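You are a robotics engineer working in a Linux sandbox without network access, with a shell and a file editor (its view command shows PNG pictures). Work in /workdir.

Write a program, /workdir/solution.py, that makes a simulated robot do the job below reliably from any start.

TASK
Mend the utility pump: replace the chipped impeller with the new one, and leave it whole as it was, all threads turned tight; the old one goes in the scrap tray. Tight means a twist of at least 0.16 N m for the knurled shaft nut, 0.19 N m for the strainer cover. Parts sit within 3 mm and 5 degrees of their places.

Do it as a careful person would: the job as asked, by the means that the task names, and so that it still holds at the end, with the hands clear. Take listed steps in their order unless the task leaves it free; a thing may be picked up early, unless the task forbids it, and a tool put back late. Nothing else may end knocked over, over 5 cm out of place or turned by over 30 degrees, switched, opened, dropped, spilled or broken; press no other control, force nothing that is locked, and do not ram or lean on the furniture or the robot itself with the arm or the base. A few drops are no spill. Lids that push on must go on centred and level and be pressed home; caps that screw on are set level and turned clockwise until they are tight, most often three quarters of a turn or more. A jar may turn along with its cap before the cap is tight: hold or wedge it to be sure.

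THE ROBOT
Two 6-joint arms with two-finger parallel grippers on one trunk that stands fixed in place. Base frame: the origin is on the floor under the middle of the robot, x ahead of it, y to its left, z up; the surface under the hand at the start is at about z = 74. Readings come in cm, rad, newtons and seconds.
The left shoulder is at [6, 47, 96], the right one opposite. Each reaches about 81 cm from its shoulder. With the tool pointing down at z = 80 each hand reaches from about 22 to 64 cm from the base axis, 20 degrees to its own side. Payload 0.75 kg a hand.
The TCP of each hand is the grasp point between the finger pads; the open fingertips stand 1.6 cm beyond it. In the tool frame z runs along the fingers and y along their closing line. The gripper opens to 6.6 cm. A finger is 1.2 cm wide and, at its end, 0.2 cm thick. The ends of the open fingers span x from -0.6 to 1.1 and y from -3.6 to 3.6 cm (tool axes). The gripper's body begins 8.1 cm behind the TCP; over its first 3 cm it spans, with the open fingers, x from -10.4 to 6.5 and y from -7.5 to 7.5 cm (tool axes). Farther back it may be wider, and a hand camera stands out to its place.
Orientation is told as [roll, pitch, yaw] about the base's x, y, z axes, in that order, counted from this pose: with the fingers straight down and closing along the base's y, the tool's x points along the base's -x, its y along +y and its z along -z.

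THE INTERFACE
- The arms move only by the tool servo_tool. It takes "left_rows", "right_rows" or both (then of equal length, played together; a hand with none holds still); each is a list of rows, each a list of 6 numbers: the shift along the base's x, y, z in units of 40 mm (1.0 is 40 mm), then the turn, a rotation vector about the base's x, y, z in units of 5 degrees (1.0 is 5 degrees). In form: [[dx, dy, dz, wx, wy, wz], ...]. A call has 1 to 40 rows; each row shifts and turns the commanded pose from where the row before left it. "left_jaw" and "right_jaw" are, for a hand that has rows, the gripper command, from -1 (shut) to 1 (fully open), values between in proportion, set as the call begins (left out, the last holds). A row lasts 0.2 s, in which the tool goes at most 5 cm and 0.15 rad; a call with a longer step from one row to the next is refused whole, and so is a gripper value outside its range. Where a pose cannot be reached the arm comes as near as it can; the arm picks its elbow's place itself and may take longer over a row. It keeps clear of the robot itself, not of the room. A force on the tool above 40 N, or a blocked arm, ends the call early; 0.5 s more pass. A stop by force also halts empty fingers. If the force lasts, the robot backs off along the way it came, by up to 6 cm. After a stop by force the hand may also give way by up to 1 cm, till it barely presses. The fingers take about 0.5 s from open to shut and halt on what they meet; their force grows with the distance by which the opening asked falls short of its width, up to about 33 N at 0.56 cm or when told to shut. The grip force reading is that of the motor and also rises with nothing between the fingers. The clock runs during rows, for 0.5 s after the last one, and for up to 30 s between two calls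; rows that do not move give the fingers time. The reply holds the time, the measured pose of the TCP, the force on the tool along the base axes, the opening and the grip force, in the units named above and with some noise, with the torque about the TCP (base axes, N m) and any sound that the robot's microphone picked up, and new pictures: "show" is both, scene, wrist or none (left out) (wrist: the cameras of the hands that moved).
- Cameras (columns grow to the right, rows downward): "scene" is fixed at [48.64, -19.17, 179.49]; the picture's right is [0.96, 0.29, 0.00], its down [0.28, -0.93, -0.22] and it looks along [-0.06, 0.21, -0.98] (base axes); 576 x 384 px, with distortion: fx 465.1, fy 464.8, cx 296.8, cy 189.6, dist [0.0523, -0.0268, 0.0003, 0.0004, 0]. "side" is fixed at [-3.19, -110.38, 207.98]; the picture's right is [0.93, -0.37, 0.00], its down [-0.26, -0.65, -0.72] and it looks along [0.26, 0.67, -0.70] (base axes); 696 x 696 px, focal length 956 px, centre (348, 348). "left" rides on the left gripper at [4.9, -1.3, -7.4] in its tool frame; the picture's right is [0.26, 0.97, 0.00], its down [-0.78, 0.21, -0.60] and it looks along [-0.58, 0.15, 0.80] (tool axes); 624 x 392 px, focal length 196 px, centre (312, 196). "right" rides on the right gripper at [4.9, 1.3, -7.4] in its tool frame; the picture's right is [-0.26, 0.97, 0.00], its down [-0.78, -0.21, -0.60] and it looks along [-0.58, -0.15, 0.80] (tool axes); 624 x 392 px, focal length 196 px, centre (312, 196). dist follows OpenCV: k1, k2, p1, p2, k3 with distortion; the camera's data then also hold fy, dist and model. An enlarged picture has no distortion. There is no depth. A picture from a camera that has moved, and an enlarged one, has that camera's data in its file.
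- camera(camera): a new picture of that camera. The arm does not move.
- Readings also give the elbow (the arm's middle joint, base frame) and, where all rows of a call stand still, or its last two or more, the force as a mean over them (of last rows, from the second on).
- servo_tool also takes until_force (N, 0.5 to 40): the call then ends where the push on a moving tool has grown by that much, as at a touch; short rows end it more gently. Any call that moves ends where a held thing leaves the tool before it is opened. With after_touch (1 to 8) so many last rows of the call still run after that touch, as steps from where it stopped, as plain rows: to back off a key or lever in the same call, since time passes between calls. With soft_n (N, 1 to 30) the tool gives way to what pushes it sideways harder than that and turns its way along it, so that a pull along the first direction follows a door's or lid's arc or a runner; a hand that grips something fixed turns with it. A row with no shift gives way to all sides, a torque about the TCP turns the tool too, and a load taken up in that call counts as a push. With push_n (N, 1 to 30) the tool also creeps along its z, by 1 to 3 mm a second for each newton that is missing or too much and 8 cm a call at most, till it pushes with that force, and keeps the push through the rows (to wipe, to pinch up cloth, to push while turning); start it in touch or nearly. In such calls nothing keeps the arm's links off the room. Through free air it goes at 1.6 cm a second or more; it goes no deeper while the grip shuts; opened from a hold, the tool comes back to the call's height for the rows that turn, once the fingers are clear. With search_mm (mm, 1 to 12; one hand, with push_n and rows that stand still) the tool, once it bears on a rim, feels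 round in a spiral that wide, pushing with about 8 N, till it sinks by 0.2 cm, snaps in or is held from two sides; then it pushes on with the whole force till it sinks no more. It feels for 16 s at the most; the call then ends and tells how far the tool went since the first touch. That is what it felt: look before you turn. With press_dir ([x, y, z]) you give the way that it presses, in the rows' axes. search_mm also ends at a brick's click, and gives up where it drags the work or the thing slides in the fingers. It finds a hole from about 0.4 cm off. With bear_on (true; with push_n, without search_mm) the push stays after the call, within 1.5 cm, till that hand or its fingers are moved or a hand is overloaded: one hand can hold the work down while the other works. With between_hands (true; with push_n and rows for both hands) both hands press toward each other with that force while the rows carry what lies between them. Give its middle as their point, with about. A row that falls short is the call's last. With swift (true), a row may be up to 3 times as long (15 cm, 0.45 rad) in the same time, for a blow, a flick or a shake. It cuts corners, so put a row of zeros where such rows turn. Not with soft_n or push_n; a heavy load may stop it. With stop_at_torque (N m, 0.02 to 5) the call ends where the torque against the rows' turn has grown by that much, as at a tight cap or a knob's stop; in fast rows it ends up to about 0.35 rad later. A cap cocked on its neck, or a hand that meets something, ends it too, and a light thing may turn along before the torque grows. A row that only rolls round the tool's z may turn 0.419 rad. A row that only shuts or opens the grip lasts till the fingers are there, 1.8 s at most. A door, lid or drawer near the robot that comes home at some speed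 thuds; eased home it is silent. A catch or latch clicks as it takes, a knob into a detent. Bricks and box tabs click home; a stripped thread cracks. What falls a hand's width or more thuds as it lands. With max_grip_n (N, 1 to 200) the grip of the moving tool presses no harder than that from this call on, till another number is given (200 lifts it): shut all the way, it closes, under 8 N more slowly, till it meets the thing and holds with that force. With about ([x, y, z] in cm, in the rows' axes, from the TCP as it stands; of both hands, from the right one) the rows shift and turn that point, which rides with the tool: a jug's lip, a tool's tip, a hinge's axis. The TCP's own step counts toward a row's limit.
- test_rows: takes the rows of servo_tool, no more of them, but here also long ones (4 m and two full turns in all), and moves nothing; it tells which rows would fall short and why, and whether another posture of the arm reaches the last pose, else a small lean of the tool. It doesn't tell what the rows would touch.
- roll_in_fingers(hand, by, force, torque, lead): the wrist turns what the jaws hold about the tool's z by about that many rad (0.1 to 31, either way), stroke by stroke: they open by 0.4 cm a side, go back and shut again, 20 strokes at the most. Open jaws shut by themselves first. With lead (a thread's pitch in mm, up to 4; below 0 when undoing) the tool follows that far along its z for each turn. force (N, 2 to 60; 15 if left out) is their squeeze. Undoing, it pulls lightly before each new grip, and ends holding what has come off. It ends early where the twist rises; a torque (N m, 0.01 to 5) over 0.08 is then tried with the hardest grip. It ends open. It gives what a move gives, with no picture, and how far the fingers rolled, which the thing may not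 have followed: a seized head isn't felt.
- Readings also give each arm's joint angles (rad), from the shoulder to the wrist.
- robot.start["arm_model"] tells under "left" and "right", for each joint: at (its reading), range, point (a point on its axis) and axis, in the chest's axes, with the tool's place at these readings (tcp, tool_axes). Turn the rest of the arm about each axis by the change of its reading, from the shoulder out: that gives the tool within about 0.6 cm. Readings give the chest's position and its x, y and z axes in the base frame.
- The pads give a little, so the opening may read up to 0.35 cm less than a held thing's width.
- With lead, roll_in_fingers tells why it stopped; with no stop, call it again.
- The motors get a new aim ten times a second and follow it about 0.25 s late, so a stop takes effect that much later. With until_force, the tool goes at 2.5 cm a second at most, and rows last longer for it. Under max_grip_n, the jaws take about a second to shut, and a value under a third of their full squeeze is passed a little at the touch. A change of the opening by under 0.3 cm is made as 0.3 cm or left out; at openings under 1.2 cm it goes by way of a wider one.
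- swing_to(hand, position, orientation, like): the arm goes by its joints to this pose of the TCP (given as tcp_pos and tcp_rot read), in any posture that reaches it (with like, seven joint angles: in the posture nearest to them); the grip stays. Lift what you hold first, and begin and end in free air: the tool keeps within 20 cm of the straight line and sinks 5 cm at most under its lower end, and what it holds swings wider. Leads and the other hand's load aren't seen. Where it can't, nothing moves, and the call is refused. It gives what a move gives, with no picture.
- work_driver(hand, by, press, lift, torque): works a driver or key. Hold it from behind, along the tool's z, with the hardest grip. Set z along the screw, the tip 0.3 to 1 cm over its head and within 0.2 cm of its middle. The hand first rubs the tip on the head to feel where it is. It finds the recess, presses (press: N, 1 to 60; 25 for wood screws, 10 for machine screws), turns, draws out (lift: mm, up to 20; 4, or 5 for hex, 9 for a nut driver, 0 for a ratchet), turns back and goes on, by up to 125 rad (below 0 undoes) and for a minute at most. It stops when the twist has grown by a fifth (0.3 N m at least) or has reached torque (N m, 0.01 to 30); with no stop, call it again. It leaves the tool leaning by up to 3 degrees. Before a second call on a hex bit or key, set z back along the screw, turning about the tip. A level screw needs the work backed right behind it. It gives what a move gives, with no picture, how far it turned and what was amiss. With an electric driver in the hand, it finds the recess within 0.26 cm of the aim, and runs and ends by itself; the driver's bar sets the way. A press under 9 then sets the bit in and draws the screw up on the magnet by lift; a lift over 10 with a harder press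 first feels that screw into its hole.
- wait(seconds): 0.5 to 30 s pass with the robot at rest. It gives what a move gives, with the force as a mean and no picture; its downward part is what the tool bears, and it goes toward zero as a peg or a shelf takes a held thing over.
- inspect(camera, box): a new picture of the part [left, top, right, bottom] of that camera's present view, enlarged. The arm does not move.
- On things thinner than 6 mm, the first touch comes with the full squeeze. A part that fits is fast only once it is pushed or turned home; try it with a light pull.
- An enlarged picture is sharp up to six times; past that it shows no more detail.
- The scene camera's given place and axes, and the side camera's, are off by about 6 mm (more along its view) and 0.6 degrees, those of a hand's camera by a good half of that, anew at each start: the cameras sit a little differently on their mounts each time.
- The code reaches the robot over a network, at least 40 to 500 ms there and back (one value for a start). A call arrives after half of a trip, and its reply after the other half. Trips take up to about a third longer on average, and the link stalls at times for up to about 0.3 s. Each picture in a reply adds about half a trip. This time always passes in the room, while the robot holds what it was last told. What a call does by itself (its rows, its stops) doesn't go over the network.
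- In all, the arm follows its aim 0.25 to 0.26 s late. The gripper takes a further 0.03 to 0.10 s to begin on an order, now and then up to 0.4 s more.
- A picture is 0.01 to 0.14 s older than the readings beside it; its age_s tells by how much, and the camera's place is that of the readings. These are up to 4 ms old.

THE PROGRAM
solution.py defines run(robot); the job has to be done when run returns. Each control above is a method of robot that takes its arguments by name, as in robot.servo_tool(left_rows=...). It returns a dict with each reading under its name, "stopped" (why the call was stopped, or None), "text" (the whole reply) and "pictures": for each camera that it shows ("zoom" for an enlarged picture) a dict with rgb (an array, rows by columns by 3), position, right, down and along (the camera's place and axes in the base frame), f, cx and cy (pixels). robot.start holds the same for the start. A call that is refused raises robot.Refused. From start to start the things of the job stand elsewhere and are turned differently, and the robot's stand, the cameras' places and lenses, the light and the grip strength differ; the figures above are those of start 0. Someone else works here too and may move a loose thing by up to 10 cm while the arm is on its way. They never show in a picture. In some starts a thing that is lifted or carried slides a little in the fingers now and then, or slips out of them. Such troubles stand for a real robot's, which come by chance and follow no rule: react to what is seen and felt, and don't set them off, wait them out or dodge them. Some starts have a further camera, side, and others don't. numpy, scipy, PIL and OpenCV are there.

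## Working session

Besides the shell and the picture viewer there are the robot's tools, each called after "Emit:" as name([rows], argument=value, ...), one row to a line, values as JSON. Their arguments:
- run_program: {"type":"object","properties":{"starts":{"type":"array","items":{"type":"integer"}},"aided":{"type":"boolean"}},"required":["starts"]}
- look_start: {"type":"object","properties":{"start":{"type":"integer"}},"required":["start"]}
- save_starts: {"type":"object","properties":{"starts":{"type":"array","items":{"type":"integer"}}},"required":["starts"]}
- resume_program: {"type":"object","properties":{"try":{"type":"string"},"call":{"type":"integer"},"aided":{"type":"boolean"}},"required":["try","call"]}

Start 0 reads:
t: 0.0
left_tcp_pos: [32.7, 13.55, 104.07]
left_tcp_rot: [0.017, 0.012, -0.003]
left_ft_force: [-0.3, -0.2, 0.0]
left_moment: [0.0, -0.06, -0.04]
left_gripper_width: 6.59
left_grip_force: 0.0
left_joint angles: [0.897, 0.25, 0.0, 1.306, 0.0, 1.607, 0.894]
left_elbow: [14.2, 36.7, 123.59]
right_tcp_pos: [27.92, -7.18, 108.39]
right_tcp_rot: [-0.016, 0.012, 0.005]
right_ft_force: [0.3, 0.7, 0.0]
right_moment: [0.05, 0.0, 0.0]
right_gripper_width: 6.59
right_grip_force: 0.1
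right_joint angles: [1.066, 0.377, 0.0, 0.969, 0.003, 1.815, 1.059]
right_elbow: [14.01, -32.5, 121.69]
chest position: [0.01, 0.01, 96.01]
chest axes: [[1.0, -0.0004, 0.0], [0.0004, 1.0, 0.0], [0.0, 0.0, 1.0]]
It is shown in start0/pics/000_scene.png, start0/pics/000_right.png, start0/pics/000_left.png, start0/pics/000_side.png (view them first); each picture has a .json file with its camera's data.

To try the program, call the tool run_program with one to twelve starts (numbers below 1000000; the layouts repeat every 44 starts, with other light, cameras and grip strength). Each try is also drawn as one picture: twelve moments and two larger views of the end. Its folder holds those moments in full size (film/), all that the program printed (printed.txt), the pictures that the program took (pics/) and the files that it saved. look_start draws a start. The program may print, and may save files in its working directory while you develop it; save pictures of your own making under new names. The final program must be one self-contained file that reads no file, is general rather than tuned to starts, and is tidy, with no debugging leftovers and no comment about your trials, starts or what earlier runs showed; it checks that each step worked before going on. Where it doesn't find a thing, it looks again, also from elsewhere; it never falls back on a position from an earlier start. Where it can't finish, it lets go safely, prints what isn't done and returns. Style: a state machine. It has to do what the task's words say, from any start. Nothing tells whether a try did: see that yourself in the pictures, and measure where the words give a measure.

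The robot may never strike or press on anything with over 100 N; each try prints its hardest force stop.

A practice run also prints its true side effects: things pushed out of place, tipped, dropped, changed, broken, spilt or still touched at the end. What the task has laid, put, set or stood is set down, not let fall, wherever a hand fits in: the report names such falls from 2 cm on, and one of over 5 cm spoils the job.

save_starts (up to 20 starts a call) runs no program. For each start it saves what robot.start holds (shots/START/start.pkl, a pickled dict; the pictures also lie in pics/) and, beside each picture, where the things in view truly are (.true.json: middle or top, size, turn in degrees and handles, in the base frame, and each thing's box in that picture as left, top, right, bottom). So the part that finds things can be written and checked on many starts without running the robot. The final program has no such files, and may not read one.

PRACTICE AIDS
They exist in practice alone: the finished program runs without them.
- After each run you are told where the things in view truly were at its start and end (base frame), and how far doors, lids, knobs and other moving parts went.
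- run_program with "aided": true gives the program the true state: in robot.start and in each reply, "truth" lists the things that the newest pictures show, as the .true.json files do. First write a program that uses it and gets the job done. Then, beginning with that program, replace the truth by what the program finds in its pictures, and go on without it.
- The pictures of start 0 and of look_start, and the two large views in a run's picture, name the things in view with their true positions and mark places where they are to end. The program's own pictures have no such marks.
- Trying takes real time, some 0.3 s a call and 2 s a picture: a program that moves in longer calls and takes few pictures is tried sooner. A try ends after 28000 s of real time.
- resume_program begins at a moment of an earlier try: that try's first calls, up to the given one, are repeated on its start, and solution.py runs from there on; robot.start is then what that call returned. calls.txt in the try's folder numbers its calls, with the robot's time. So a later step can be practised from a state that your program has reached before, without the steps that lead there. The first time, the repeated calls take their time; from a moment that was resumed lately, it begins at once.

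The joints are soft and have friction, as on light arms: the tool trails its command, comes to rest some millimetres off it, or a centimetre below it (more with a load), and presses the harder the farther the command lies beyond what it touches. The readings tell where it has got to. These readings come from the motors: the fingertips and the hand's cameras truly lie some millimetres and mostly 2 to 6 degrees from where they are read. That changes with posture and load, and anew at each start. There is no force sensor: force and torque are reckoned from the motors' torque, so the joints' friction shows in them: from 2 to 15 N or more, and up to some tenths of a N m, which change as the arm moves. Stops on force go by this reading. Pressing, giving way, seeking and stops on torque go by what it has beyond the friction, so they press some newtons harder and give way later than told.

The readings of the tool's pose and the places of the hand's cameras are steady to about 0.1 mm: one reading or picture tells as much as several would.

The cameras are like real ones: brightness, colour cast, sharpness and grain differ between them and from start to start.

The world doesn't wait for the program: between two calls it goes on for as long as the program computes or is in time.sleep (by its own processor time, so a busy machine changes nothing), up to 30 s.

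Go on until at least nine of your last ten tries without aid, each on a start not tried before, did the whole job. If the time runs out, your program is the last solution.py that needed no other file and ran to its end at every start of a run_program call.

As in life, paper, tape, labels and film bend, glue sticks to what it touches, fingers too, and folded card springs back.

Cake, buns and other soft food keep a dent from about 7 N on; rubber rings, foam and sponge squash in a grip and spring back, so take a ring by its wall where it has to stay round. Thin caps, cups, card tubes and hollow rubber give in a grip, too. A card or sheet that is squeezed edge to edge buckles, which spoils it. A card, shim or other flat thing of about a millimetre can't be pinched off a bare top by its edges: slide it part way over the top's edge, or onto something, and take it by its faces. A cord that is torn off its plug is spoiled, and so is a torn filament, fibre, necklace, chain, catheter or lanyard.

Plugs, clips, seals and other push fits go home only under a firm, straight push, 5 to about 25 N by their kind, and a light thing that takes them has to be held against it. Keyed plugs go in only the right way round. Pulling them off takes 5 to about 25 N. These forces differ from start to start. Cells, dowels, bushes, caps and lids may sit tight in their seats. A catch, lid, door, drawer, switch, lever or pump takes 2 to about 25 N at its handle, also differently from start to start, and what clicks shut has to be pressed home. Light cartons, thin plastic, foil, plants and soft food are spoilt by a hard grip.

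```bash
cd /workdir; ls -laR . | head -50; cat start0/pics/*.json; nproc; free -g; python3 -c "import cv2, scipy, numpy; print(cv2.__version__, scipy.__version__, numpy.__version__)"; python3 --version; pip list 2>/dev/null
```

```text
.:
total 16
drwxr-xr-x  4 agent agent 4096 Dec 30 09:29 .
drwxr-xr-x 22 root  root  4096 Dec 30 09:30 ..
drwxr-xr-x  2 agent agent 4096 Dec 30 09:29 pics
drwxr-xr-x  3 agent agent 4096 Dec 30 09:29 start0

./pics:
total 8
drwxr-xr-x 2 agent agent 4096 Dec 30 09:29 .
drwxr-xr-x 4 agent agent 4096 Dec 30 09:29 ..

./start0:
total 12
drwxr-xr-x 3 agent agent 4096 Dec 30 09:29 .
drwxr-xr-x 4 agent agent 4096 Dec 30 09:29 ..
drwxr-xr-x 2 agent agent 4096 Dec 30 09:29 pics

./start0/pics:
total 1664
drwxr-xr-x 2 agent agent   4096 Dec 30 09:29 .
drwxr-xr-x 3 agent agent   4096 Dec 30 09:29 ..
-rw-r--r-- 1 agent agent    196 Jan  1  1970 000_left.json
-rw-r--r-- 1 agent agent 331790 Jan  1  1970 000_left.png
-rw-r--r-- 1 agent agent    197 Jan  1  1970 000_right.json
-rw-r--r-- 1 agent agent 335576 Jan  1  1970 000_right.png
-rw-r--r-- 1 agent agent    274 Jan  1  1970 000_scene.json
-rw-r--r-- 1 agent agent 287748 Jan  1  1970 000_scene.png
-rw-r--r-- 1 agent agent    198 Jan  1  1970 000_side.json
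-rw-r--r-- 1 agent agent 712874 Jan  1  1970 000_side.png
{"position": [27.97, 12.24, 111.55], "right": [-0.2533, 0.9672, 0.0196], "down": [0.7833, 0.1932, 0.5909], "along": [0.5678, 0.1649, -0.8064], "f": 195.6, "cx": 312.0, "cy": 196.0, "age_s": 0.037}{"position": [23.23, -5.78, 115.78], "right": [0.2502, 0.9681, -0.0176], "down": [0.7833, -0.1917, 0.5913], "along": [0.569, -0.1618, -0.8063], "f": 195.6, "cx": 312.0, "cy": 196.0, "age_s": 0.022}{"position": [48.64, -19.17, 179.49], "right": [0.9566, 0.2913, 0.0], "down": [0.2845, -0.9342, -0.2152], "along": [-0.0627, 0.2059, -0.9766], "f": 465.1, "cx": 296.8, "cy": 189.6, "fy": 464.8, "dist": [0.0523, -0.0268, 0.0003, 0.0004, 0], "model": "radial", "age_s": 0.104}{"position": [-3.19, -110.38, 207.98], "right": [0.9295, -0.3689, 0.0], "down": [-0.2567, -0.6467, -0.7182], "along": [0.2649, 0.6676, -0.6958], "f": 956.1, "cx": 348.0, "cy": 348.0, "age_s": 0.064}2
               total        used        free      shared  buff/cache   available
Mem:               3           0           3           0           0           3
Swap:              0           0           0
4.12.0 1.16.1 2.3.5
Python 3.13.15
```

View /workdir/start0/pics/000_scene.png

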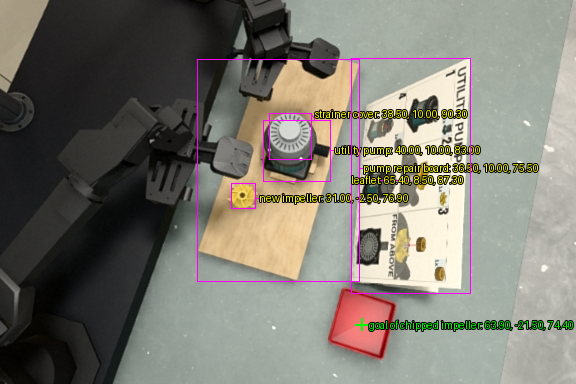

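View /workdir/start0/pics/000_right.png

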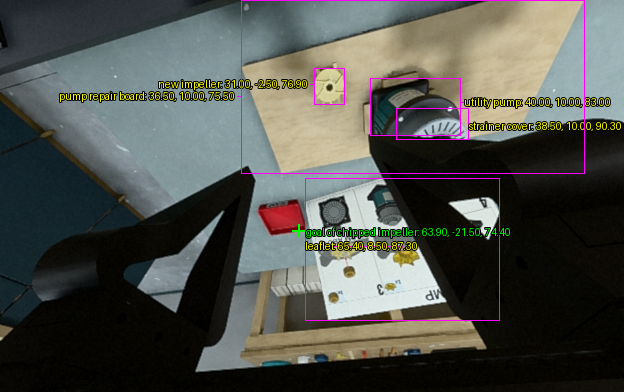

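View /workdir/start0/pics/000_left.png

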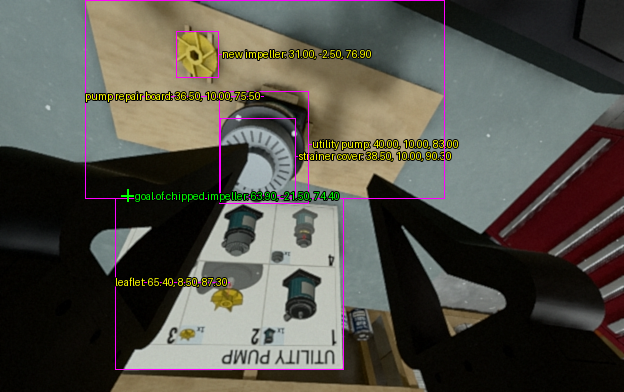

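View /workdir/start0/pics/000_side.png

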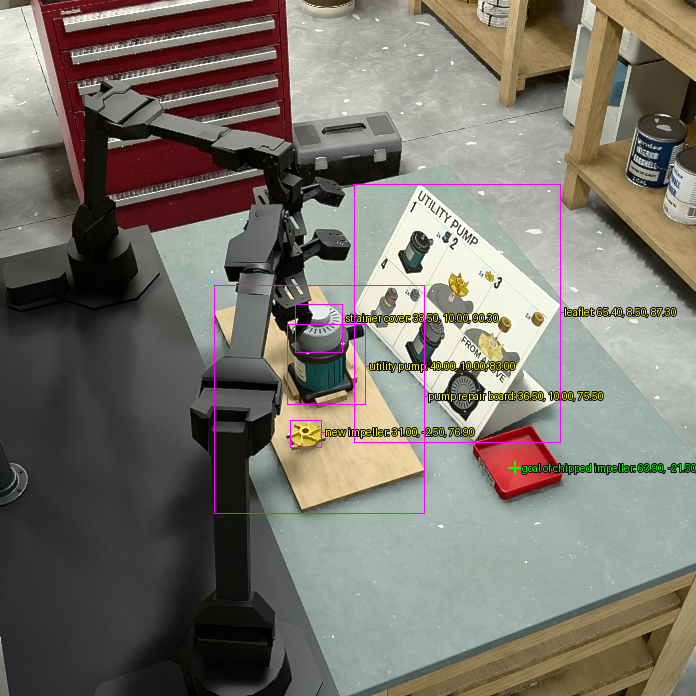

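Emit:
save_starts(starts=[0,1,2,3,4,5,6,7,8,9,10,11,12,13,14,15,16,17,18,19])

```text
shots/0: start.pkl, pics/000_scene.true.json, pics/000_right.true.json, pics/000_left.true.json, pics/000_side.true.json
shots/1: start.pkl, pics/000_scene.true.json, pics/000_right.true.json, pics/000_left.true.json, pics/000_side.true.json
shots/2: start.pkl, pics/000_scene.true.json, pics/000_right.true.json, pics/000_left.true.json, pics/000_side.true.json
shots/3: start.pkl, pics/000_scene.true.json, pics/000_right.true.json, pics/000_left.true.json, pics/000_side.true.json
shots/4: start.pkl, pics/000_scene.true.json, pics/000_right.true.json, pics/000_left.true.json, pics/000_side.true.json
shots/5: start.pkl, pics/000_scene.true.json, pics/000_right.true.json, pics/000_left.true.json, pics/000_side.true.json
shots/6: start.pkl, pics/000_scene.true.json, pics/000_right.true.json, pics/000_left.true.json, pics/000_side.true.json
shots/7: start.pkl, pics/000_scene.true.json, pics/000_right.true.json, pics/000_left.true.json, pics/000_side.true.json
shots/8: start.pkl, pics/000_scene.true.json, pics/000_right.true.json, pics/000_left.true.json, pics/000_side.true.json
shots/9: start.pkl, pics/000_scene.true.json, pics/000_right.true.json, pics/000_left.true.json, pics/000_side.true.json
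shots/10: start.pkl, pics/000_scene.true.json, pics/000_right.true.json, pics/000_left.true.json, pics/000_side.true.json
shots/11: start.pkl, pics/000_scene.true.json, pics/000_right.true.json, pics/000_left.true.json, pics/000_side.true.json
shots/12: start.pkl, pics/000_scene.true.json, pics/000_right.true.json, pics/000_left.true.json, pics/000_side.true.json
shots/13: start.pkl, pics/000_scene.true.json, pics/000_right.true.json, pics/000_left.true.json, pics/000_side.true.json
shots/14: start.pkl, pics/000_scene.true.json, pics/000_right.true.json, pics/000_left.true.json, pics/000_side.true.json
shots/15: start.pkl, pics/000_scene.true.json, pics/000_right.true.json, pics/000_left.true.json, pics/000_side.true.json
shots/16: start.pkl, pics/000_scene.true.json, pics/000_right.true.json, pics/000_left.true.json, pics/000_side.true.json
shots/17: start.pkl, pics/000_scene.true.json, pics/000_right.true.json, pics/000_left.true.json, pics/000_side.true.json
shots/18: start.pkl, pics/000_scene.true.json, pics/000_right.true.json, pics/000_left.true.json, pics/000_side.true.json
shots/19: start.pkl, pics/000_scene.true.json, pics/000_right.true.json, pics/000_left.true.json, pics/000_side.true.json
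```

```bash
cd /workdir; cat > solution.py <<'E'
import numpy as np, pickle
def run(robot):
    s=robot.start
    print({k:v for k,v in s.items() if k not in('pictures',)})
    print(dir(robot))
    r=robot.inspect(camera='side',box=[350,180,565,445]); print(r['text'])
    print({k:v for k,v in r['pictures']['zoom'].items() if k!='rgb'}, r['pictures']['zoom']['rgb'].shape)
    robot.inspect(camera='side',box=[370,190,480,300])
    robot.inspect(camera='side',box=[410,250,540,380])
    robot.inspect(camera='side',box=[350,270,470,390])
    robot.inspect(camera='side',box=[420,330,530,440])
    robot.inspect(camera='side',box=[270,290,380,460])
    robot.inspect(camera='scene',box=[345,55,475,295])
    robot.inspect(camera='scene',box=[245,100,341,196])
    robot.inspect(camera='scene',box=[200,160,296,224])
    robot.inspect(camera='left',box=[110,190,350,370])
    robot.inspect(camera='left',box=[160,20,320,200])
E
```

```text
(no output)
```

Emit:
run_program(starts=[0], aided=true)

```text
start 0: the program ran to its end; ended at 1 s after 11 calls; force stops 0; side effects: none; picture: runs/002_start0/film.png
truly, at the start (base frame, cm): new impeller middle [31.0, -2.5, 76.9], turned -90.0 degrees; strainer cover middle [38.5, 10.0, 90.3], turned -90.0 degrees; scrap tray inside top [63.9, -21.5, 74.4], turned -91.0 degrees; utility pump middle [40.0, 10.0, 83.0], turned -90.0 degrees; pump repair board middle [36.5, 10.0, 75.5], turned -90.0 degrees; leaflet middle [65.4, 8.5, 87.3], turned -80.0 degrees
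truly, at the end (base frame, cm): new impeller middle [31.0, -2.5, 76.9], turned -90.0 degrees; strainer cover middle [38.5, 10.0, 90.3], turned -90.0 degrees; scrap tray inside top [63.9, -21.5, 74.4], turned -91.0 degrees; utility pump middle [40.0, 10.0, 83.0], turned -90.0 degrees; pump repair board middle [36.5, 10.0, 75.5], turned -90.0 degrees; leaflet middle [65.4, 8.5, 87.3], turned -80.0 degrees
ntre': [36.5, 10.0, 75.5], 'size': [54.0, 23.0, 3.0], 'yaw': -90.0, 'tilt': 0, 'foot_top_z': [74.0, 77.0]}, {'name': 'leaflet', 'centre': [65.4, 8.5, 87.3], 'size': [42.0, 19.3, 26.5], 'yaw': -80.0, 'tilt': 0, 'foot_top_z': [74.0, 100.5]}], 'arm_model': {'left': {'at': [0.8971, 0.24993, 0.00017, 1.30603, 0.00035, 1.60727, 0.89361], 'range': [[-3.05433, 3.05433], [-1.81514, 1.22173], [0.0, 0.0], [0.03491, 3.10669], [-3.05433, 3.05433], [-1.8326, 2.19911], [-3.05433, 3.05433]], 'point': [[6.0, 47.0, -4.8], [6.0, 47.0, 0.0], [6.0, 47.0, 0.0], [14.23, 36.69, 27.6], [26.7, 21.06, 27.89], [32.94, 13.25, 28.04], [32.8, 13.42, 17.57]], 'axis': [[0.0, 0.0, -1.0], [0.7816, 0.6238, 0.0], [0.0, 0.0, 0.0], [0.7816, 0.6238, 0.0], [-0.6237, 0.7815, -0.0149], [0.7816, 0.6238, -0.0004], [0.0137, -0.0166, 0.9998]], 'slides': [False, False, False, False, False, False, False], 'tcp': [32.67, 13.58, 8.07], 'tool_axes': [[-0.9999, 0.0027, 0.013], [0.0029, 0.9999, 0.0166], [-0.013, 0.0166, -0.9998]]}, 'right': {'at': [1.06587, 0.37751, 0.00017, 0.96883, 0.00367, 1.81567, 1.05994], 'range': [[-3.05433, 3.05433], [-1.81514, 1.22173], [0.0, 0.0], [0.03491, 3.10669], [-3.05433, 3.05433], [-1.8326, 2.19911], [-3.05433, 3.05433]], 'point': [[6.0, -47.0, -4.81], [6.0, -47.0, 0.0], [6.0, -47.0, 0.0], [14.03, -32.48, 25.69], [23.46, -15.41, 30.14], [28.17, -6.88, 32.37], [28.04, -7.05, 21.9]], 'axis':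 [[0.0, 0.0, 1.0], [-0.8752, 0.4837, 0.0], [0.0, 0.0, 0.0], [-0.8752, 0.4837, 0.0], [0.4716, 0.8533, 0.2226], [-0.8756, 0.483, 0.0036], [-0.013, -0.0161, -0.9998]], 'slides': [False, False, False, False, False, False, False], 'tcp': [27.92, -7.2, 12.4], 'tool_axes': [[-0.9999, -0.006, 0.0123], [-0.0062, 0.9999, -0.016], [-0.0122, -0.0161, -0.9998]]}}}
['Refused', '__class__', '__delattr__', '__dict__', '__dir__', '__doc__', '__eq__', '__firstlineno__', '__format__', '__ge__', '__getattr__', '__getattribute__', '__getstate__', '__gt__', '__hash__', '__init__', '__init_subclass__', '__le__', '__lt__', '__module__', '__ne__', '__new__', '__reduce__', '__reduce_ex__', '__repr__', '__setattr__', '__sizeof__', '__static_attributes__', '__str__', '__subclasshook__', '__weakref__', '_answer', '_n', 'start']
2.63 times; it has an f, cx and cy of its own
{'position': array([  -3.19, -110.38,  207.98]), 'right': array([ 0.9295, -0.3689,  0.    ]), 'down': array([-0.2567, -0.6467, -0.7182]), 'along': array([ 0.2649,  0.6676, -0.6958]), 'f': 2511.2, 'cx': 60.4, 'cy': 441.2, 'age_s': 0.087} (696, 696, 3)
```

```bash
cd /workdir; ls -R runs | head -80; cat runs/002_start0/printed.txt | head -c 5000; echo; cat shots/0/pics/000_scene.true.json; cat runs/002_start0/calls.txt
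```

```text
runs:
002_start0

runs/002_start0:
calls.txt
film
film.png
pics
printed.txt
solution.py

runs/002_start0/film:
00_0s.png
01_0s.png
02_0s.png
03_0s.png
04_0s.png
05_0s.png
06_1s.png
07_1s.png
08_1s.png
09_1s.png
10_1s.png
11_1s.png

runs/002_start0/pics:
000_left.json
000_left.png
000_right.json
000_right.png
000_scene.json
000_scene.png
000_side.json
000_side.png
001_zoom.json
001_zoom.png
002_zoom.json
002_zoom.png
003_zoom.json
003_zoom.png
004_zoom.json
004_zoom.png
005_zoom.json
005_zoom.png
006_zoom.json
006_zoom.png
007_zoom.json
007_zoom.png
008_zoom.json
008_zoom.png
009_zoom.json
009_zoom.png
010_zoom.json
010_zoom.png
011_zoom.json
011_zoom.png
{'stopped': None, 'text': 't: 0.0\nleft_tcp_pos: [32.7, 13.55, 104.07]\nleft_tcp_rot: [0.017, 0.012, -0.003]\nleft_ft_force: [-0.3, -0.2, 0.0]\nleft_moment: [0.0, -0.06, -0.04]\nleft_gripper_width: 6.59\nleft_grip_force: 0.0\nleft_joint angles: [0.897, 0.25, 0.0, 1.306, 0.0, 1.607, 0.894]\nleft_elbow: [14.2, 36.7, 123.59]\nright_tcp_pos: [27.92, -7.18, 108.39]\nright_tcp_rot: [-0.016, 0.012, 0.005]\nright_ft_force: [0.3, 0.7, 0.0]\nright_moment: [0.05, 0.0, 0.0]\nright_gripper_width: 6.59\nright_grip_force: 0.1\nright_joint angles: [1.066, 0.377, 0.0, 0.969, 0.003, 1.815, 1.059]\nright_elbow: [14.01, -32.5, 121.69]\nchest position: [0.01, 0.01, 96.01]\nchest axes: [[1.0, -0.0004, 0.0], [0.0004, 1.0, 0.0], [0.0, 0.0, 1.0]]', 't': 0.0, 'left_tcp_pos': [32.7, 13.55, 104.07], 'left_tcp_rot': [0.017, 0.012, -0.003], 'left_ft_force': [-0.3, -0.2, 0.0], 'left_moment': [0.0, -0.06, -0.04], 'left_gripper_width': 6.59, 'left_grip_force': 0.0, 'left_joint angles': [0.897, 0.25, 0.0, 1.306, 0.0, 1.607, 0.894], 'left_elbow': [14.2, 36.7, 123.59], 'right_tcp_pos': [27.92, -7.18, 108.39], 'right_tcp_rot': [-0.016, 0.012, 0.005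], 'right_ft_force': [0.3, 0.7, 0.0], 'right_moment': [0.05, 0.0, 0.0], 'right_gripper_width': 6.59, 'right_grip_force': 0.1, 'right_joint angles': [1.066, 0.377, 0.0, 0.969, 0.003, 1.815, 1.059], 'right_elbow': [14.01, -32.5, 121.69], 'chest position': [0.01, 0.01, 96.01], 'chest axes': [[1.0, -0.0004, 0.0], [0.0004, 1.0, 0.0], [0.0, 0.0, 1.0]], 'truth': [{'name': 'new impeller', 'centre': [31.0, -2.5, 76.9], 'size': [5.4, 5.6, 1.4], 'yaw': -90.0, 'tilt': 0, 'foot_top_z': [76.2, 77.5]}, {'name': 'strainer cover', 'centre': [38.5, 10.0, 90.3], 'size': [8.4, 8.4, 6.2], 'yaw': -90.0, 'tilt': 0, 'foot_top_z': [87.2, 93.4]}, {'name': 'scrap tray inside', 'top': [63.9, -21.5, 74.4], 'size': [11.0, 11.0], 'yaw': -91.0}, {'name': 'utility pump', 'centre': [40.0, 10.0, 83.0], 'size': [11.2, 14.2, 15.2], 'yaw': -90.0, 'tilt': 0, 'foot_top_z': [75.4, 90.5]}, {'name': 'pump repair board', 'centre': [36.5, 10.0, 75.5], 'size': [54.0, 23.0, 3.0], 'yaw': -90.0, 'tilt': 0, 'foot_top_z': [74.0, 77.0]}, {'name': 'leaflet', 'centre': [65.4, 8.5, 87.3], 'size': [42.0, 19.3, 26.5], 'yaw': -80.0, 'tilt': 0, 'foot_top_z': [74.0, 100.5]}], 'arm_model': {'left': {'at': [0.8971, 0.24993, 0.00017, 1.30603, 0.00035, 1.60727, 0.89361], 'range': [[-3.05433, 3.05433], [-1.81514, 1.22173], [0.0, 0.0], [0.03491, 3.10669], [-3.05433, 3.05433], [-1.8326, 2.19911], [-3.05433, 3.05433]], 'point': [[6.0, 47.0, -4.8], [6.0, 47.0, 0.0], [6.0, 47.0, 0.0], [14.23, 36.69, 27.6], [26.7, 21.06, 27.89], [32.94, 13.25, 28.04], [32.8, 13.42, 17.57]], 'axis': [[0.0, 0.0, -1.0], [0.7816, 0.6238, 0.0], [0.0, 0.0, 0.0], [0.7816, 0.6238, 0.0], [-0.6237, 0.7815, -0.0149], [0.7816, 0.6238, -0.0004], [0.0137, -0.0166, 0.9998]], 'slides': [False, False, False, False, False, False, False], 'tcp': [32.67, 13.58, 8.07], 'tool_axes':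 [[-0.9999, 0.0027, 0.013], [0.0029, 0.9999, 0.0166], [-0.013, 0.0166, -0.9998]]}, 'right': {'at': [1.06587, 0.37751, 0.00017, 0.96883, 0.00367, 1.81567, 1.05994], 'range': [[-3.05433, 3.05433], [-1.81514, 1.22173], [0.0, 0.0], [0.03491, 3.10669], [-3.05433, 3.05433], [-1.8326, 2.19911], [-3.05433, 3.05433]], 'point': [[6.0, -47.0, -4.81], [6.0, -47.0, 0.0], [6.0, -47.0, 0.0], [14.03, -32.48, 25.69], [23.46, -15.41, 30.14], [28.17, -6.88, 32.37], [28.04, -7.05, 21.9]], 'axis': [[0.0, 0.0, 1.0], [-0.8752, 0.4837, 0.0], [0.0, 0.0, 0.0], [-0.8752, 0.4837, 0.0], [0.4716, 0.8533, 0.2226], [-0.8756, 0.483, 0.0036], [-0.013, -0.0161, -0.9998]], 'slides': [False, False, False, False, False, False, False], 'tcp': [27.92, -7.2, 12.4], 'tool_axes': [[-0.9999, -0.006, 0.0123], [-0.0062, 0.9999, -0.016], [-0.0122, -0.0161, -0.9998]]}}}
['Refused', '__class__', '__delattr__', '__dict__', '__dir__', '__doc__', '__eq__', '__firstlineno__', '__format__', '__ge__', '__getattr__', '__getattribute__', '__getstate__', '__gt__', '__hash__', '__init__', '__init_subclass__', '__le__', '__lt__', '__module__', '__ne__', '__new__', '__reduce__', '__reduce_ex__', '__repr__', '__setattr__', '__sizeof__', '__static_attributes__', '__str__', '__subclasshook__', '__weakref__', '_answer', '_n', 'start']
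2.63 times; it has an f, cx and cy of its own
{'position': array([  -3.19, -110.38,  207.98]), 'right': array([ 0.9295, -0.3689,  0.    ]), 'down': array([-0.2567, -0.6467, -0.7182]), 'along': array([ 0.2649,  0.6676, -0.6958]), 'f': 2511.2, 'cx': 60.4, 'cy': 441.2, 'age_s': 0.087} (696, 696, 3)

{"time_s": 0.0, "things": [{"name": "new impeller", "centre": [31.0, -2.5, 76.9], "size": [5.4, 5.6, 1.4], "yaw": -90.0, "tilt": 0, "foot_top_z": [76.2, 77.5], "box": [231, 183, 255, 208]}, {"name": "strainer cover", "centre": [38.5, 10.0, 90.3], "size": [8.4, 8.4, 6.2], "yaw": -90.0, "tilt": 0, "foot_top_z": [87.2, 93.4], "box": [269, 113, 311, 159]}, {"name": "scrap tray inside", "top": [63.9, -21.5, 74.4], "size": [11.0, 11.0], "yaw": -91.0}, {"name": "utility pump", "centre": [40.0, 10.0, 83.0], "size": [11.2, 14.2, 15.2], "yaw": -90.0, "tilt": 0, "foot_top_z": [75.4, 90.5], "box": [263, 120, 330, 181]}, {"name": "pump repair board", "centre": [36.5, 10.0, 75.5], "size": [54.0, 23.0, 3.0], "yaw": -90.0, "tilt": 0, "foot_top_z": [74.0, 77.0], "box": [197, 59, 359, 281]}, {"name": "leaflet", "centre": [65.4, 8.5, 87.3], "size": [42.0, 19.3, 26.5], "yaw": -80.0, "tilt": 0, "foot_top_z": [74.0, 100.5], "box": [351, 58, 470, 293]}]}1 0.1 s inspect
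2 0.3 s inspect
3 0.4 s inspect
4 0.5 s inspect
5 0.6 s inspect
6 0.8 s inspect
7 0.9 s inspect
8 1.0 s inspect
9 1.1 s inspect
10 1.2 s inspect
11 1.4 s inspect
```

View /workdir/runs/002_start0/pics/001_zoom.png

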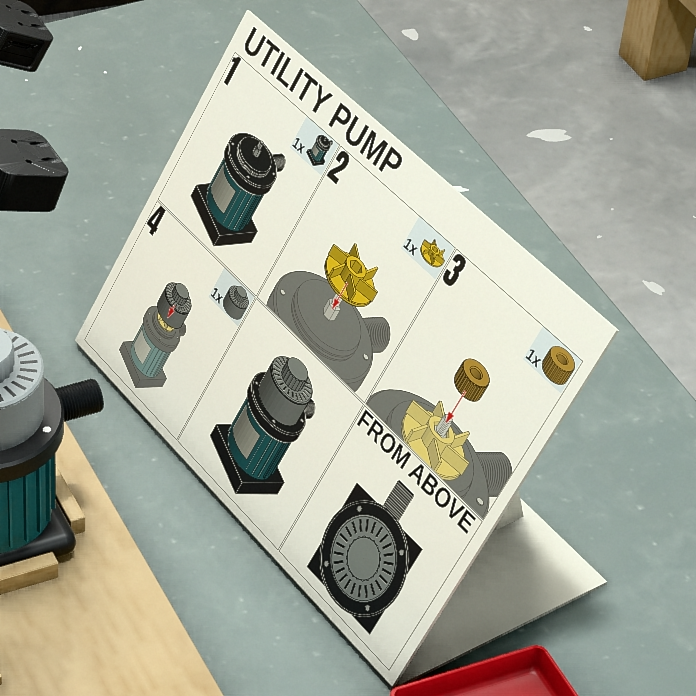

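View /workdir/runs/002_start0/pics/006_zoom.png

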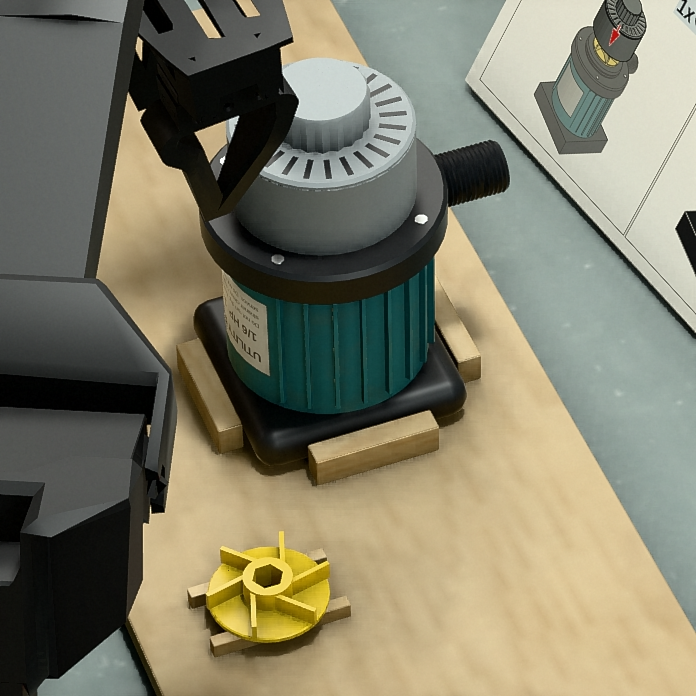

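View /workdir/runs/002_start0/pics/008_zoom.png

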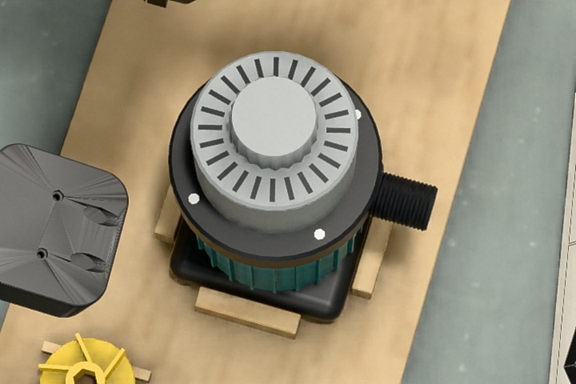

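View /workdir/runs/002_start0/pics/010_zoom.png

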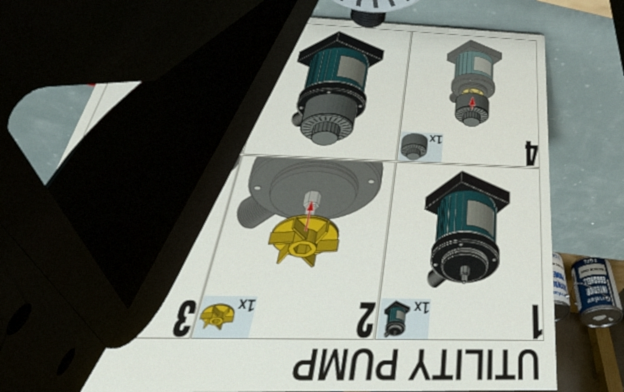

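View /workdir/runs/002_start0/pics/003_zoom.png

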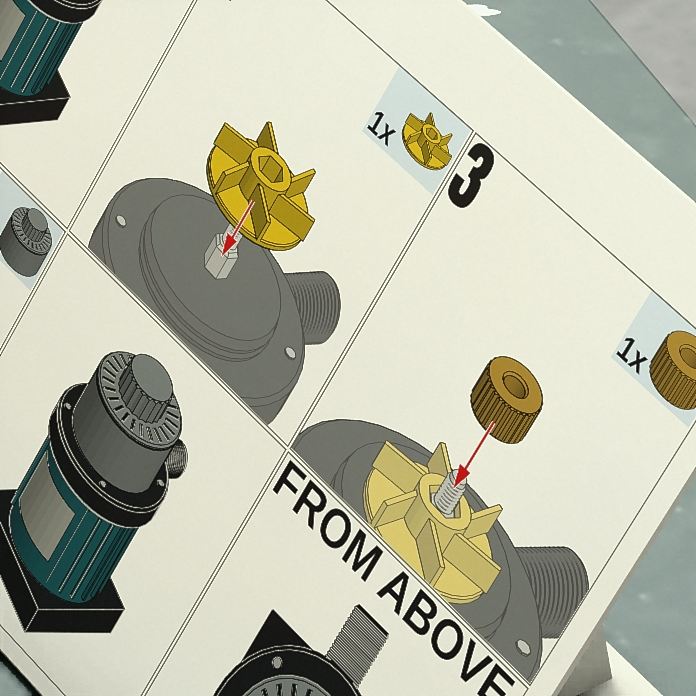

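View /workdir/runs/002_start0/pics/009_zoom.png

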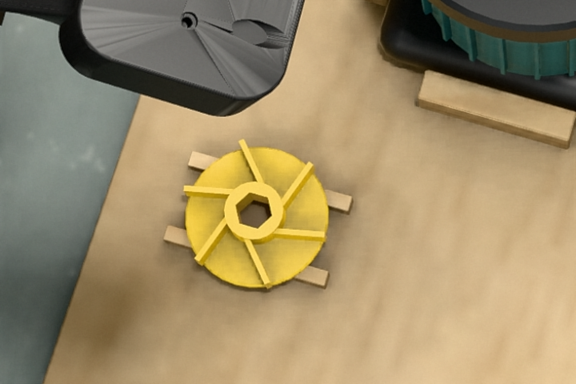

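```bash
cd /workdir; cat > ov.py <<'E'
import pickle, json, glob, numpy as np, cv2, sys, os
ids=[int(a) for a in sys.argv[1:]]
ims=[]
for i in ids:
    s=pickle.load(open(f'shots/{i}/start.pkl','rb'))
    T={}
    for f in glob.glob(f'shots/{i}/pics/*.true.json'):
        for t in json.load(open(f))['things']: T[t['name']]=t
    print(i, list(s['pictures']), 'L',s['left_tcp_pos'],'R',s['right_tcp_pos'], 'chest',s['chest position'], s['chest axes'][0], 'scene', s['pictures']['scene']['position'], s['pictures']['scene']['f'], s['pictures']['scene']['rgb'].shape)
    print('    ', '; '.join(f"{k[:9]} {t.get('centre',t.get('top'))} {t['size']} {t['yaw']}" for k,t in sorted(T.items())))
    ims.append(cv2.resize(s['pictures']['scene']['rgb'][:,:,::-1],(480,320)))
while len(ims)%4: ims.append(ims[0]*0)
cv2.imwrite('ov.png',np.vstack([np.hstack(ims[k:k+4]) for k in range(0,len(ims),4)]))
E
python3 ov.py $(seq 0 19)
```

```text
0 ['scene', 'right', 'left', 'side'] L [32.7, 13.55, 104.07] R [27.92, -7.18, 108.39] chest [0.01, 0.01, 96.01] [1.0, -0.0004, 0.0] scene [ 48.64 -19.17 179.49] 465.1 (384, 576, 3)
     leaflet [65.4, 8.5, 87.3] [42.0, 19.3, 26.5] -80.0; new impel [31.0, -2.5, 76.9] [5.4, 5.6, 1.4] -90.0; pump repa [36.5, 10.0, 75.5] [54.0, 23.0, 3.0] -90.0; scrap tra [63.9, -21.5, 74.4] [11.0, 11.0] -91.0; strainer  [38.5, 10.0, 90.3] [8.4, 8.4, 6.2] -90.0; utility p [40.0, 10.0, 83.0] [11.2, 14.2, 15.2] -90.0
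1 ['scene', 'right', 'left', 'side'] L [27.04, 10.53, 108.12] R [33.44, -11.21, 103.99] chest [-0.01, -0.01, 96.0] [1.0, -0.0004, 0.0] scene [ 49.46  -6.89 181.25] 413.4 (384, 576, 3)
     leaflet [65.6, 4.4, 87.3] [42.0, 19.3, 26.5] -93.0; new impel [36.0, -2.5, 76.9] [5.4, 5.6, 1.4] -90.0; pump repa [41.5, 10.0, 75.5] [54.0, 23.0, 3.0] -90.0; scrap tra [67.3, -25.1, 74.4] [11.0, 11.0] -90.0; strainer  [43.5, 10.0, 90.3] [8.4, 8.4, 6.2] -90.0; utility p [45.0, 10.0, 83.0] [11.2, 14.2, 15.2] -90.0
2 ['scene', 'right', 'left', 'side'] L [36.7, 19.99, 104.12] R [31.48, -16.13, 109.7] chest [-0.02, 0.0, 96.0] [1.0, 0.0, 0.0] scene [ 40.76  -2.02 182.48] 447.7 (384, 576, 3)
     leaflet [60.7, 3.1, 87.3] [42.0, 19.3, 26.5] -88.0; new impel [31.0, -2.5, 76.9] [5.4, 5.6, 1.4] -90.0; pump repa [36.5, 10.0, 75.5] [54.0, 23.0, 3.0] -90.0; scrap tra [62.6, -31.4, 74.4] [11.0, 11.0] -85.0; strainer  [38.5, 10.0, 90.3] [8.4, 8.4, 6.2] -90.0; utility p [40.0, 10.0, 83.0] [11.2, 14.2, 15.2] -90.0
3 ['scene', 'right', 'left', 'side'] L [31.29, 16.62, 104.12] R [32.7, -13.26, 104.02] chest [-0.0, 0.01, 96.0] [1.0, 0.0, 0.0] scene [ 55.35   1.23 182.7 ] 421.3 (384, 576, 3)
     leaflet [64.6, 11.7, 87.3] [42.0, 19.3, 26.5] -102.0; new impel [31.0, -2.5, 76.9] [5.4, 5.6, 1.4] -90.0; pump repa [36.5, 10.0, 75.5] [54.0, 23.0, 3.0] -90.0; scrap tra [53.2, -29.8, 75.3] [12.0, 12.0, 2.6] -101.0; scrap tra [53.2, -29.8, 74.4] [11.0, 11.0] -101.0; strainer  [38.5, 10.0, 90.3] [8.4, 8.4, 6.2] -90.0; utility p [40.0, 10.0, 83.0] [11.2, 14.2, 15.2] -90.0
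4 ['scene', 'right', 'left', 'side'] L [35.12, 22.74, 104.13] R [34.14, -8.53, 103.92] chest [0.0, -0.0, 96.01] [1.0, 0.0, 0.0] scene [ 35.76   2.89 180.07] 372.0 (384, 576, 3)
     leaflet [66.9, 8.9, 87.3] [42.0, 19.3, 26.5] -83.0; new impel [36.0, 2.5, 76.9] [5.4, 5.6, 1.4] -90.0; pump repa [41.5, 15.0, 75.5] [54.0, 23.0, 3.0] -90.0; scrap tra [64.8, -22.2, 75.3] [12.0, 12.0, 2.6] -80.0; scrap tra [64.8, -22.2, 74.4] [11.0, 11.0] -80.0; strainer  [43.5, 15.0, 90.3] [8.4, 8.4, 6.2] -90.0; utility p [45.0, 15.0, 83.0] [11.2, 14.2, 15.2] -90.0
5 ['scene', 'right', 'left', 'side'] L [27.32, 22.64, 114.38] R [34.21, -8.45, 103.95] chest [0.01, -0.01, 95.98] [1.0, 0.0, 0.0] scene [ 20.2   -4.04 184.14] 500.8 (384, 576, 3)
     new impel [36.0, 7.5, 76.9] [5.4, 5.6, 1.4] -90.0; pump repa [41.5, 20.0, 75.5] [54.0, 23.0, 3.0] -90.0; scrap tra [54.1, -21.5, 75.3] [12.0, 12.0, 2.6] -56.0; scrap tra [54.1, -21.5, 74.4] [11.0, 11.0] -56.0; strainer  [43.5, 20.0, 90.3] [8.4, 8.4, 6.2] -90.0; utility p [45.0, 20.0, 83.0] [11.2, 14.2, 15.2] -90.0
6 ['scene', 'right', 'left', 'side'] L [26.34, 12.19, 110.4] R [36.61, -20.02, 104.11] chest [-0.01, -0.01, 96.01] [1.0, -0.0004, 0.0] scene [  9.33 -32.   209.21] 518.2 (384, 576, 3)
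     new impel [36.0, -2.5, 76.9] [5.4, 5.6, 1.4] -90.0; pump repa [41.5, 10.0, 75.5] [54.0, 23.0, 3.0] -90.0; scrap tra [53.9, -39.1, 75.3] [12.0, 12.0, 2.6] -89.0; scrap tra [53.9, -39.1, 74.4] [11.0, 11.0] -89.0; strainer  [43.5, 10.0, 90.3] [8.4, 8.4, 6.2] -90.0; utility p [45.0, 10.0, 83.0] [11.2, 14.2, 15.2] -90.0
7 ['scene', 'right', 'left', 'side'] L [34.77, 23.28, 104.15] R [28.38, -4.91, 103.94] chest [-0.01, 0.02, 95.99] [1.0, 0.0, 0.0] scene [ 30.63  -6.57 182.58] 518.2 (384, 576, 3)
     leaflet [71.7, 24.2, 87.3] [42.0, 19.3, 26.5] -106.0; new impel [36.0, 7.5, 76.9] [5.4, 5.6, 1.4] -90.0; pump repa [41.5, 20.0, 75.5] [54.0, 23.0, 3.0] -90.0; scrap tra [65.9, -15.4, 74.4] [11.0, 11.0] -68.0; strainer  [43.5, 20.0, 90.3] [8.4, 8.4, 6.2] -90.0; utility p [45.0, 20.0, 83.0] [11.2, 14.2, 15.2] -90.0
8 ['scene', 'right', 'left', 'side'] L [29.71, 74.47, 103.13] R [27.8, -7.93, 108.02] chest [-0.0, -0.01, 95.99] [1.0, 0.0, 0.0] scene [ 3.8700e+00 -8.0000e-02  1.9424e+02] 518.2 (384, 576, 3)
     new impel [36.0, 2.5, 76.9] [5.4, 5.6, 1.4] -90.0; pump repa [41.5, 15.0, 75.5] [54.0, 23.0, 3.0] -90.0; scrap tra [54.7, -33.5, 74.4] [11.0, 11.0] -92.0; strainer  [43.5, 15.0, 90.3] [8.4, 8.4, 6.2] -90.0; utility p [45.0, 15.0, 83.0] [11.2, 14.2, 15.2] -90.0
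9 ['scene', 'right', 'left', 'side'] L [31.82, 15.52, 104.05] R [26.22, -12.13, 110.02] chest [-0.01, 0.01, 96.0] [1.0, -0.0004, 0.0] scene [ 40.85 -11.47 181.41] 463.1 (384, 576, 3)
     leaflet [68.6, 12.5, 87.3] [42.0, 19.3, 26.5] -88.0; new impel [31.0, -2.5, 76.9] [5.4, 5.6, 1.4] -90.0; pump repa [36.5, 10.0, 75.5] [54.0, 23.0, 3.0] -90.0; scrap tra [60.3, -25.1, 74.4] [11.0, 11.0] -118.0; strainer  [38.5, 10.0, 90.3] [8.4, 8.4, 6.2] -90.0; utility p [40.0, 10.0, 83.0] [11.2, 14.2, 15.2] -90.0
10 ['scene', 'right', 'left', 'side'] L [34.1, 24.3, 104.16] R [34.12, -8.65, 103.93] chest [0.01, 0.0, 95.99] [1.0, 0.0, 0.0] scene [ 14.57  -2.24 179.01] 467.6 (384, 576, 3)
     leaflet [69.1, 23.3, 87.3] [42.0, 19.3, 26.5] -79.0; new impel [36.0, 7.5, 76.9] [5.4, 5.6, 1.4] -90.0; pump repa [41.5, 20.0, 75.5] [54.0, 23.0, 3.0] -90.0; scrap tra [66.0, -22.1, 74.4] [11.0, 11.0] -110.0; strainer  [43.5, 20.0, 90.3] [8.4, 8.4, 6.2] -90.0; utility p [45.0, 20.0, 83.0] [11.2, 14.2, 15.2] -90.0
11 ['scene', 'right', 'left', 'side'] L [34.42, 23.78, 108.77] R [27.24, -9.61, 108.11] chest [0.01, 0.02, 96.01] [1.0, -0.0004, 0.0] scene [ 23.83  -1.09 177.09] 439.8 (384, 576, 3)
     new impel [41.0, 2.5, 76.9] [5.4, 5.6, 1.4] -90.0; pump repa [46.5, 15.0, 75.5] [54.0, 23.0, 3.0] -90.0; scrap tra [66.1, -24.7, 74.4] [11.0, 11.0] -95.0; strainer  [48.5, 15.0, 90.3] [8.4, 8.4, 6.2] -90.0; utility p [50.0, 15.0, 83.0] [11.2, 14.2, 15.2] -90.0
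12 ['scene', 'right', 'left', 'side'] L [28.48, 4.95, 103.92] R [30.8, -17.37, 108.61] chest [0.0, 0.01, 96.01] [1.0, -0.0004, 0.0] scene [ 10.43 -26.94 176.96] 463.8 (384, 576, 3)
     leaflet [66.5, 5.5, 87.3] [42.0, 19.3, 26.5] -78.0; new impel [31.0, -12.5, 76.9] [5.4, 5.6, 1.4] -90.0; pump repa [36.5, 0.0, 75.5] [54.0, 23.0, 3.0] -90.0; scrap tra [63.1, -35.4, 74.4] [11.0, 11.0] -113.0; strainer  [38.5, 0.0, 90.3] [8.4, 8.4, 6.2] -90.0; utility p [40.0, 0.0, 83.0] [11.2, 14.2, 15.2] -90.0
13 ['scene', 'right', 'left', 'side'] L [34.17, 9.01, 103.99] R [26.13, -12.35, 107.94] chest [-0.02, -0.01, 96.0] [1.0, 0.0, 0.0] scene [  9.09 -17.7  185.75] 496.8 (384, 576, 3)
     leaflet [65.6, 10.4, 87.3] [42.0, 19.3, 26.5] -90.0; new impel [31.0, -7.5, 76.9] [5.4, 5.6, 1.4] -90.0; pump repa [36.5, 5.0, 75.5] [54.0, 23.0, 3.0] -90.0; scrap tra [52.9, -44.0, 74.4] [11.0, 11.0] -118.0; strainer  [38.5, 5.0, 90.3] [8.4, 8.4, 6.2] -90.0; utility p [40.0, 5.0, 83.0] [11.2, 14.2, 15.2] -90.0
14 ['scene', 'right', 'left', 'side'] L [33.9, 9.88, 103.97] R [35.01, -22.87, 104.11] chest [-0.0, 0.0, 96.0] [1.0, 0.0, 0.0] scene [ 41.63  -8.98 185.17] 335.4 (384, 576, 3)
     leaflet [68.3, 5.9, 87.3] [42.0, 19.3, 26.5] -87.0; new impel [31.0, -7.5, 76.9] [5.4, 5.6, 1.4] -90.0; pump repa [36.5, 5.0, 75.5] [54.0, 23.0, 3.0] -90.0; scrap tra [48.0, -36.0, 75.3] [12.0, 12.0, 2.6] -128.0; scrap tra [48.0, -36.0, 74.4] [11.0, 11.0] -128.0; strainer  [38.5, 5.0, 90.3] [8.4, 8.4, 6.2] -90.0; utility p [40.0, 5.0, 83.0] [11.2, 14.2, 15.2] -90.0
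15 ['scene', 'right', 'left', 'side'] L [31.83, 15.49, 104.06] R [32.13, -14.58, 104.06] chest [0.01, 0.01, 96.0] [1.0, 0.0, 0.0] scene [ 49.88 -11.66 184.78] 361.2 (384, 576, 3)
     new impel [36.0, -2.5, 76.9] [5.4, 5.6, 1.4] -90.0; pump repa [41.5, 10.0, 75.5] [54.0, 23.0, 3.0] -90.0; scrap tra [57.8, -32.2, 75.3] [12.0, 12.0, 2.6] -66.0; scrap tra [57.8, -32.2, 74.4] [11.0, 11.0] -66.0; strainer  [43.5, 10.0, 90.3] [8.4, 8.4, 6.2] -90.0; utility p [45.0, 10.0, 83.0] [11.2, 14.2, 15.2] -90.0
16 ['scene', 'right', 'left', 'side'] L [29.64, 74.53, 102.97] R [33.17, -12.1, 104.01] chest [-0.01, -0.01, 95.99] [1.0, 0.0, 0.0] scene [ 37.55  27.05 203.77] 518.2 (384, 576, 3)
     leaflet [66.2, 5.5, 87.3] [42.0, 19.3, 26.5] -94.0; new impel [36.0, 2.5, 76.9] [5.4, 5.6, 1.4] -90.0; pump repa [41.5, 15.0, 75.5] [54.0, 23.0, 3.0] -90.0; scrap tra [64.9, -31.3, 74.4] [11.0, 11.0] -96.0; strainer  [43.5, 15.0, 90.3] [8.4, 8.4, 6.2] -90.0; utility p [45.0, 15.0, 83.0] [11.2, 14.2, 15.2] -90.0
17 ['scene', 'right', 'left', 'side'] L [29.89, 18.94, 112.13] R [33.68, -10.39, 103.98] chest [0.01, 0.0, 96.01] [1.0, 0.0, 0.0] scene [ 25.92   2.57 184.34] 365.2 (384, 576, 3)
     new impel [36.0, 2.5, 76.9] [5.4, 5.6, 1.4] -90.0; pump repa [41.5, 15.0, 75.5] [54.0, 23.0, 3.0] -90.0; scrap tra [66.0, -32.1, 74.4] [11.0, 11.0] -85.0; strainer  [43.5, 15.0, 90.3] [8.4, 8.4, 6.2] -90.0; utility p [45.0, 15.0, 83.0] [11.2, 14.2, 15.2] -90.0
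18 ['scene', 'right', 'left', 'side'] L [32.26, 14.54, 104.03] R [28.12, -6.32, 107.29] chest [0.01, 0.0, 96.0] [1.0, -0.0004, 0.0] scene [ 24.17  -6.16 182.82] 503.4 (384, 576, 3)
     new impel [41.0, 2.5, 76.9] [5.4, 5.6, 1.4] -90.0; pump repa [46.5, 15.0, 75.5] [54.0, 23.0, 3.0] -90.0; scrap tra [55.1, -33.8, 74.4] [11.0, 11.0] -106.0; strainer  [48.5, 15.0, 90.3] [8.4, 8.4, 6.2] -90.0; utility p [50.0, 15.0, 83.0] [11.2, 14.2, 15.2] -90.0
19 ['scene', 'right', 'left', 'side'] L [34.39, 7.76, 103.89] R [31.15, -16.74, 104.12] chest [0.0, 0.02, 96.01] [1.0, 0.0, 0.0] scene [  1.5  -24.02 173.26] 518.2 (384, 576, 3)
     leaflet [68.2, -4.6, 87.3] [42.0, 19.3, 26.5] -85.0; new impel [31.0, -7.5, 76.9] [5.4, 5.6, 1.4] -90.0; pump repa [36.5, 5.0, 75.5] [54.0, 23.0, 3.0] -90.0; scrap tra [46.1, -32.5, 75.3] [12.0, 12.0, 2.6] -111.0; scrap tra [46.1, -32.5, 74.4] [11.0, 11.0] -111.0; strainer  [38.5, 5.0, 90.3] [8.4, 8.4, 6.2] -90.0; utility p [40.0, 5.0, 83.0] [11.2, 14.2, 15.2] -90.0
```

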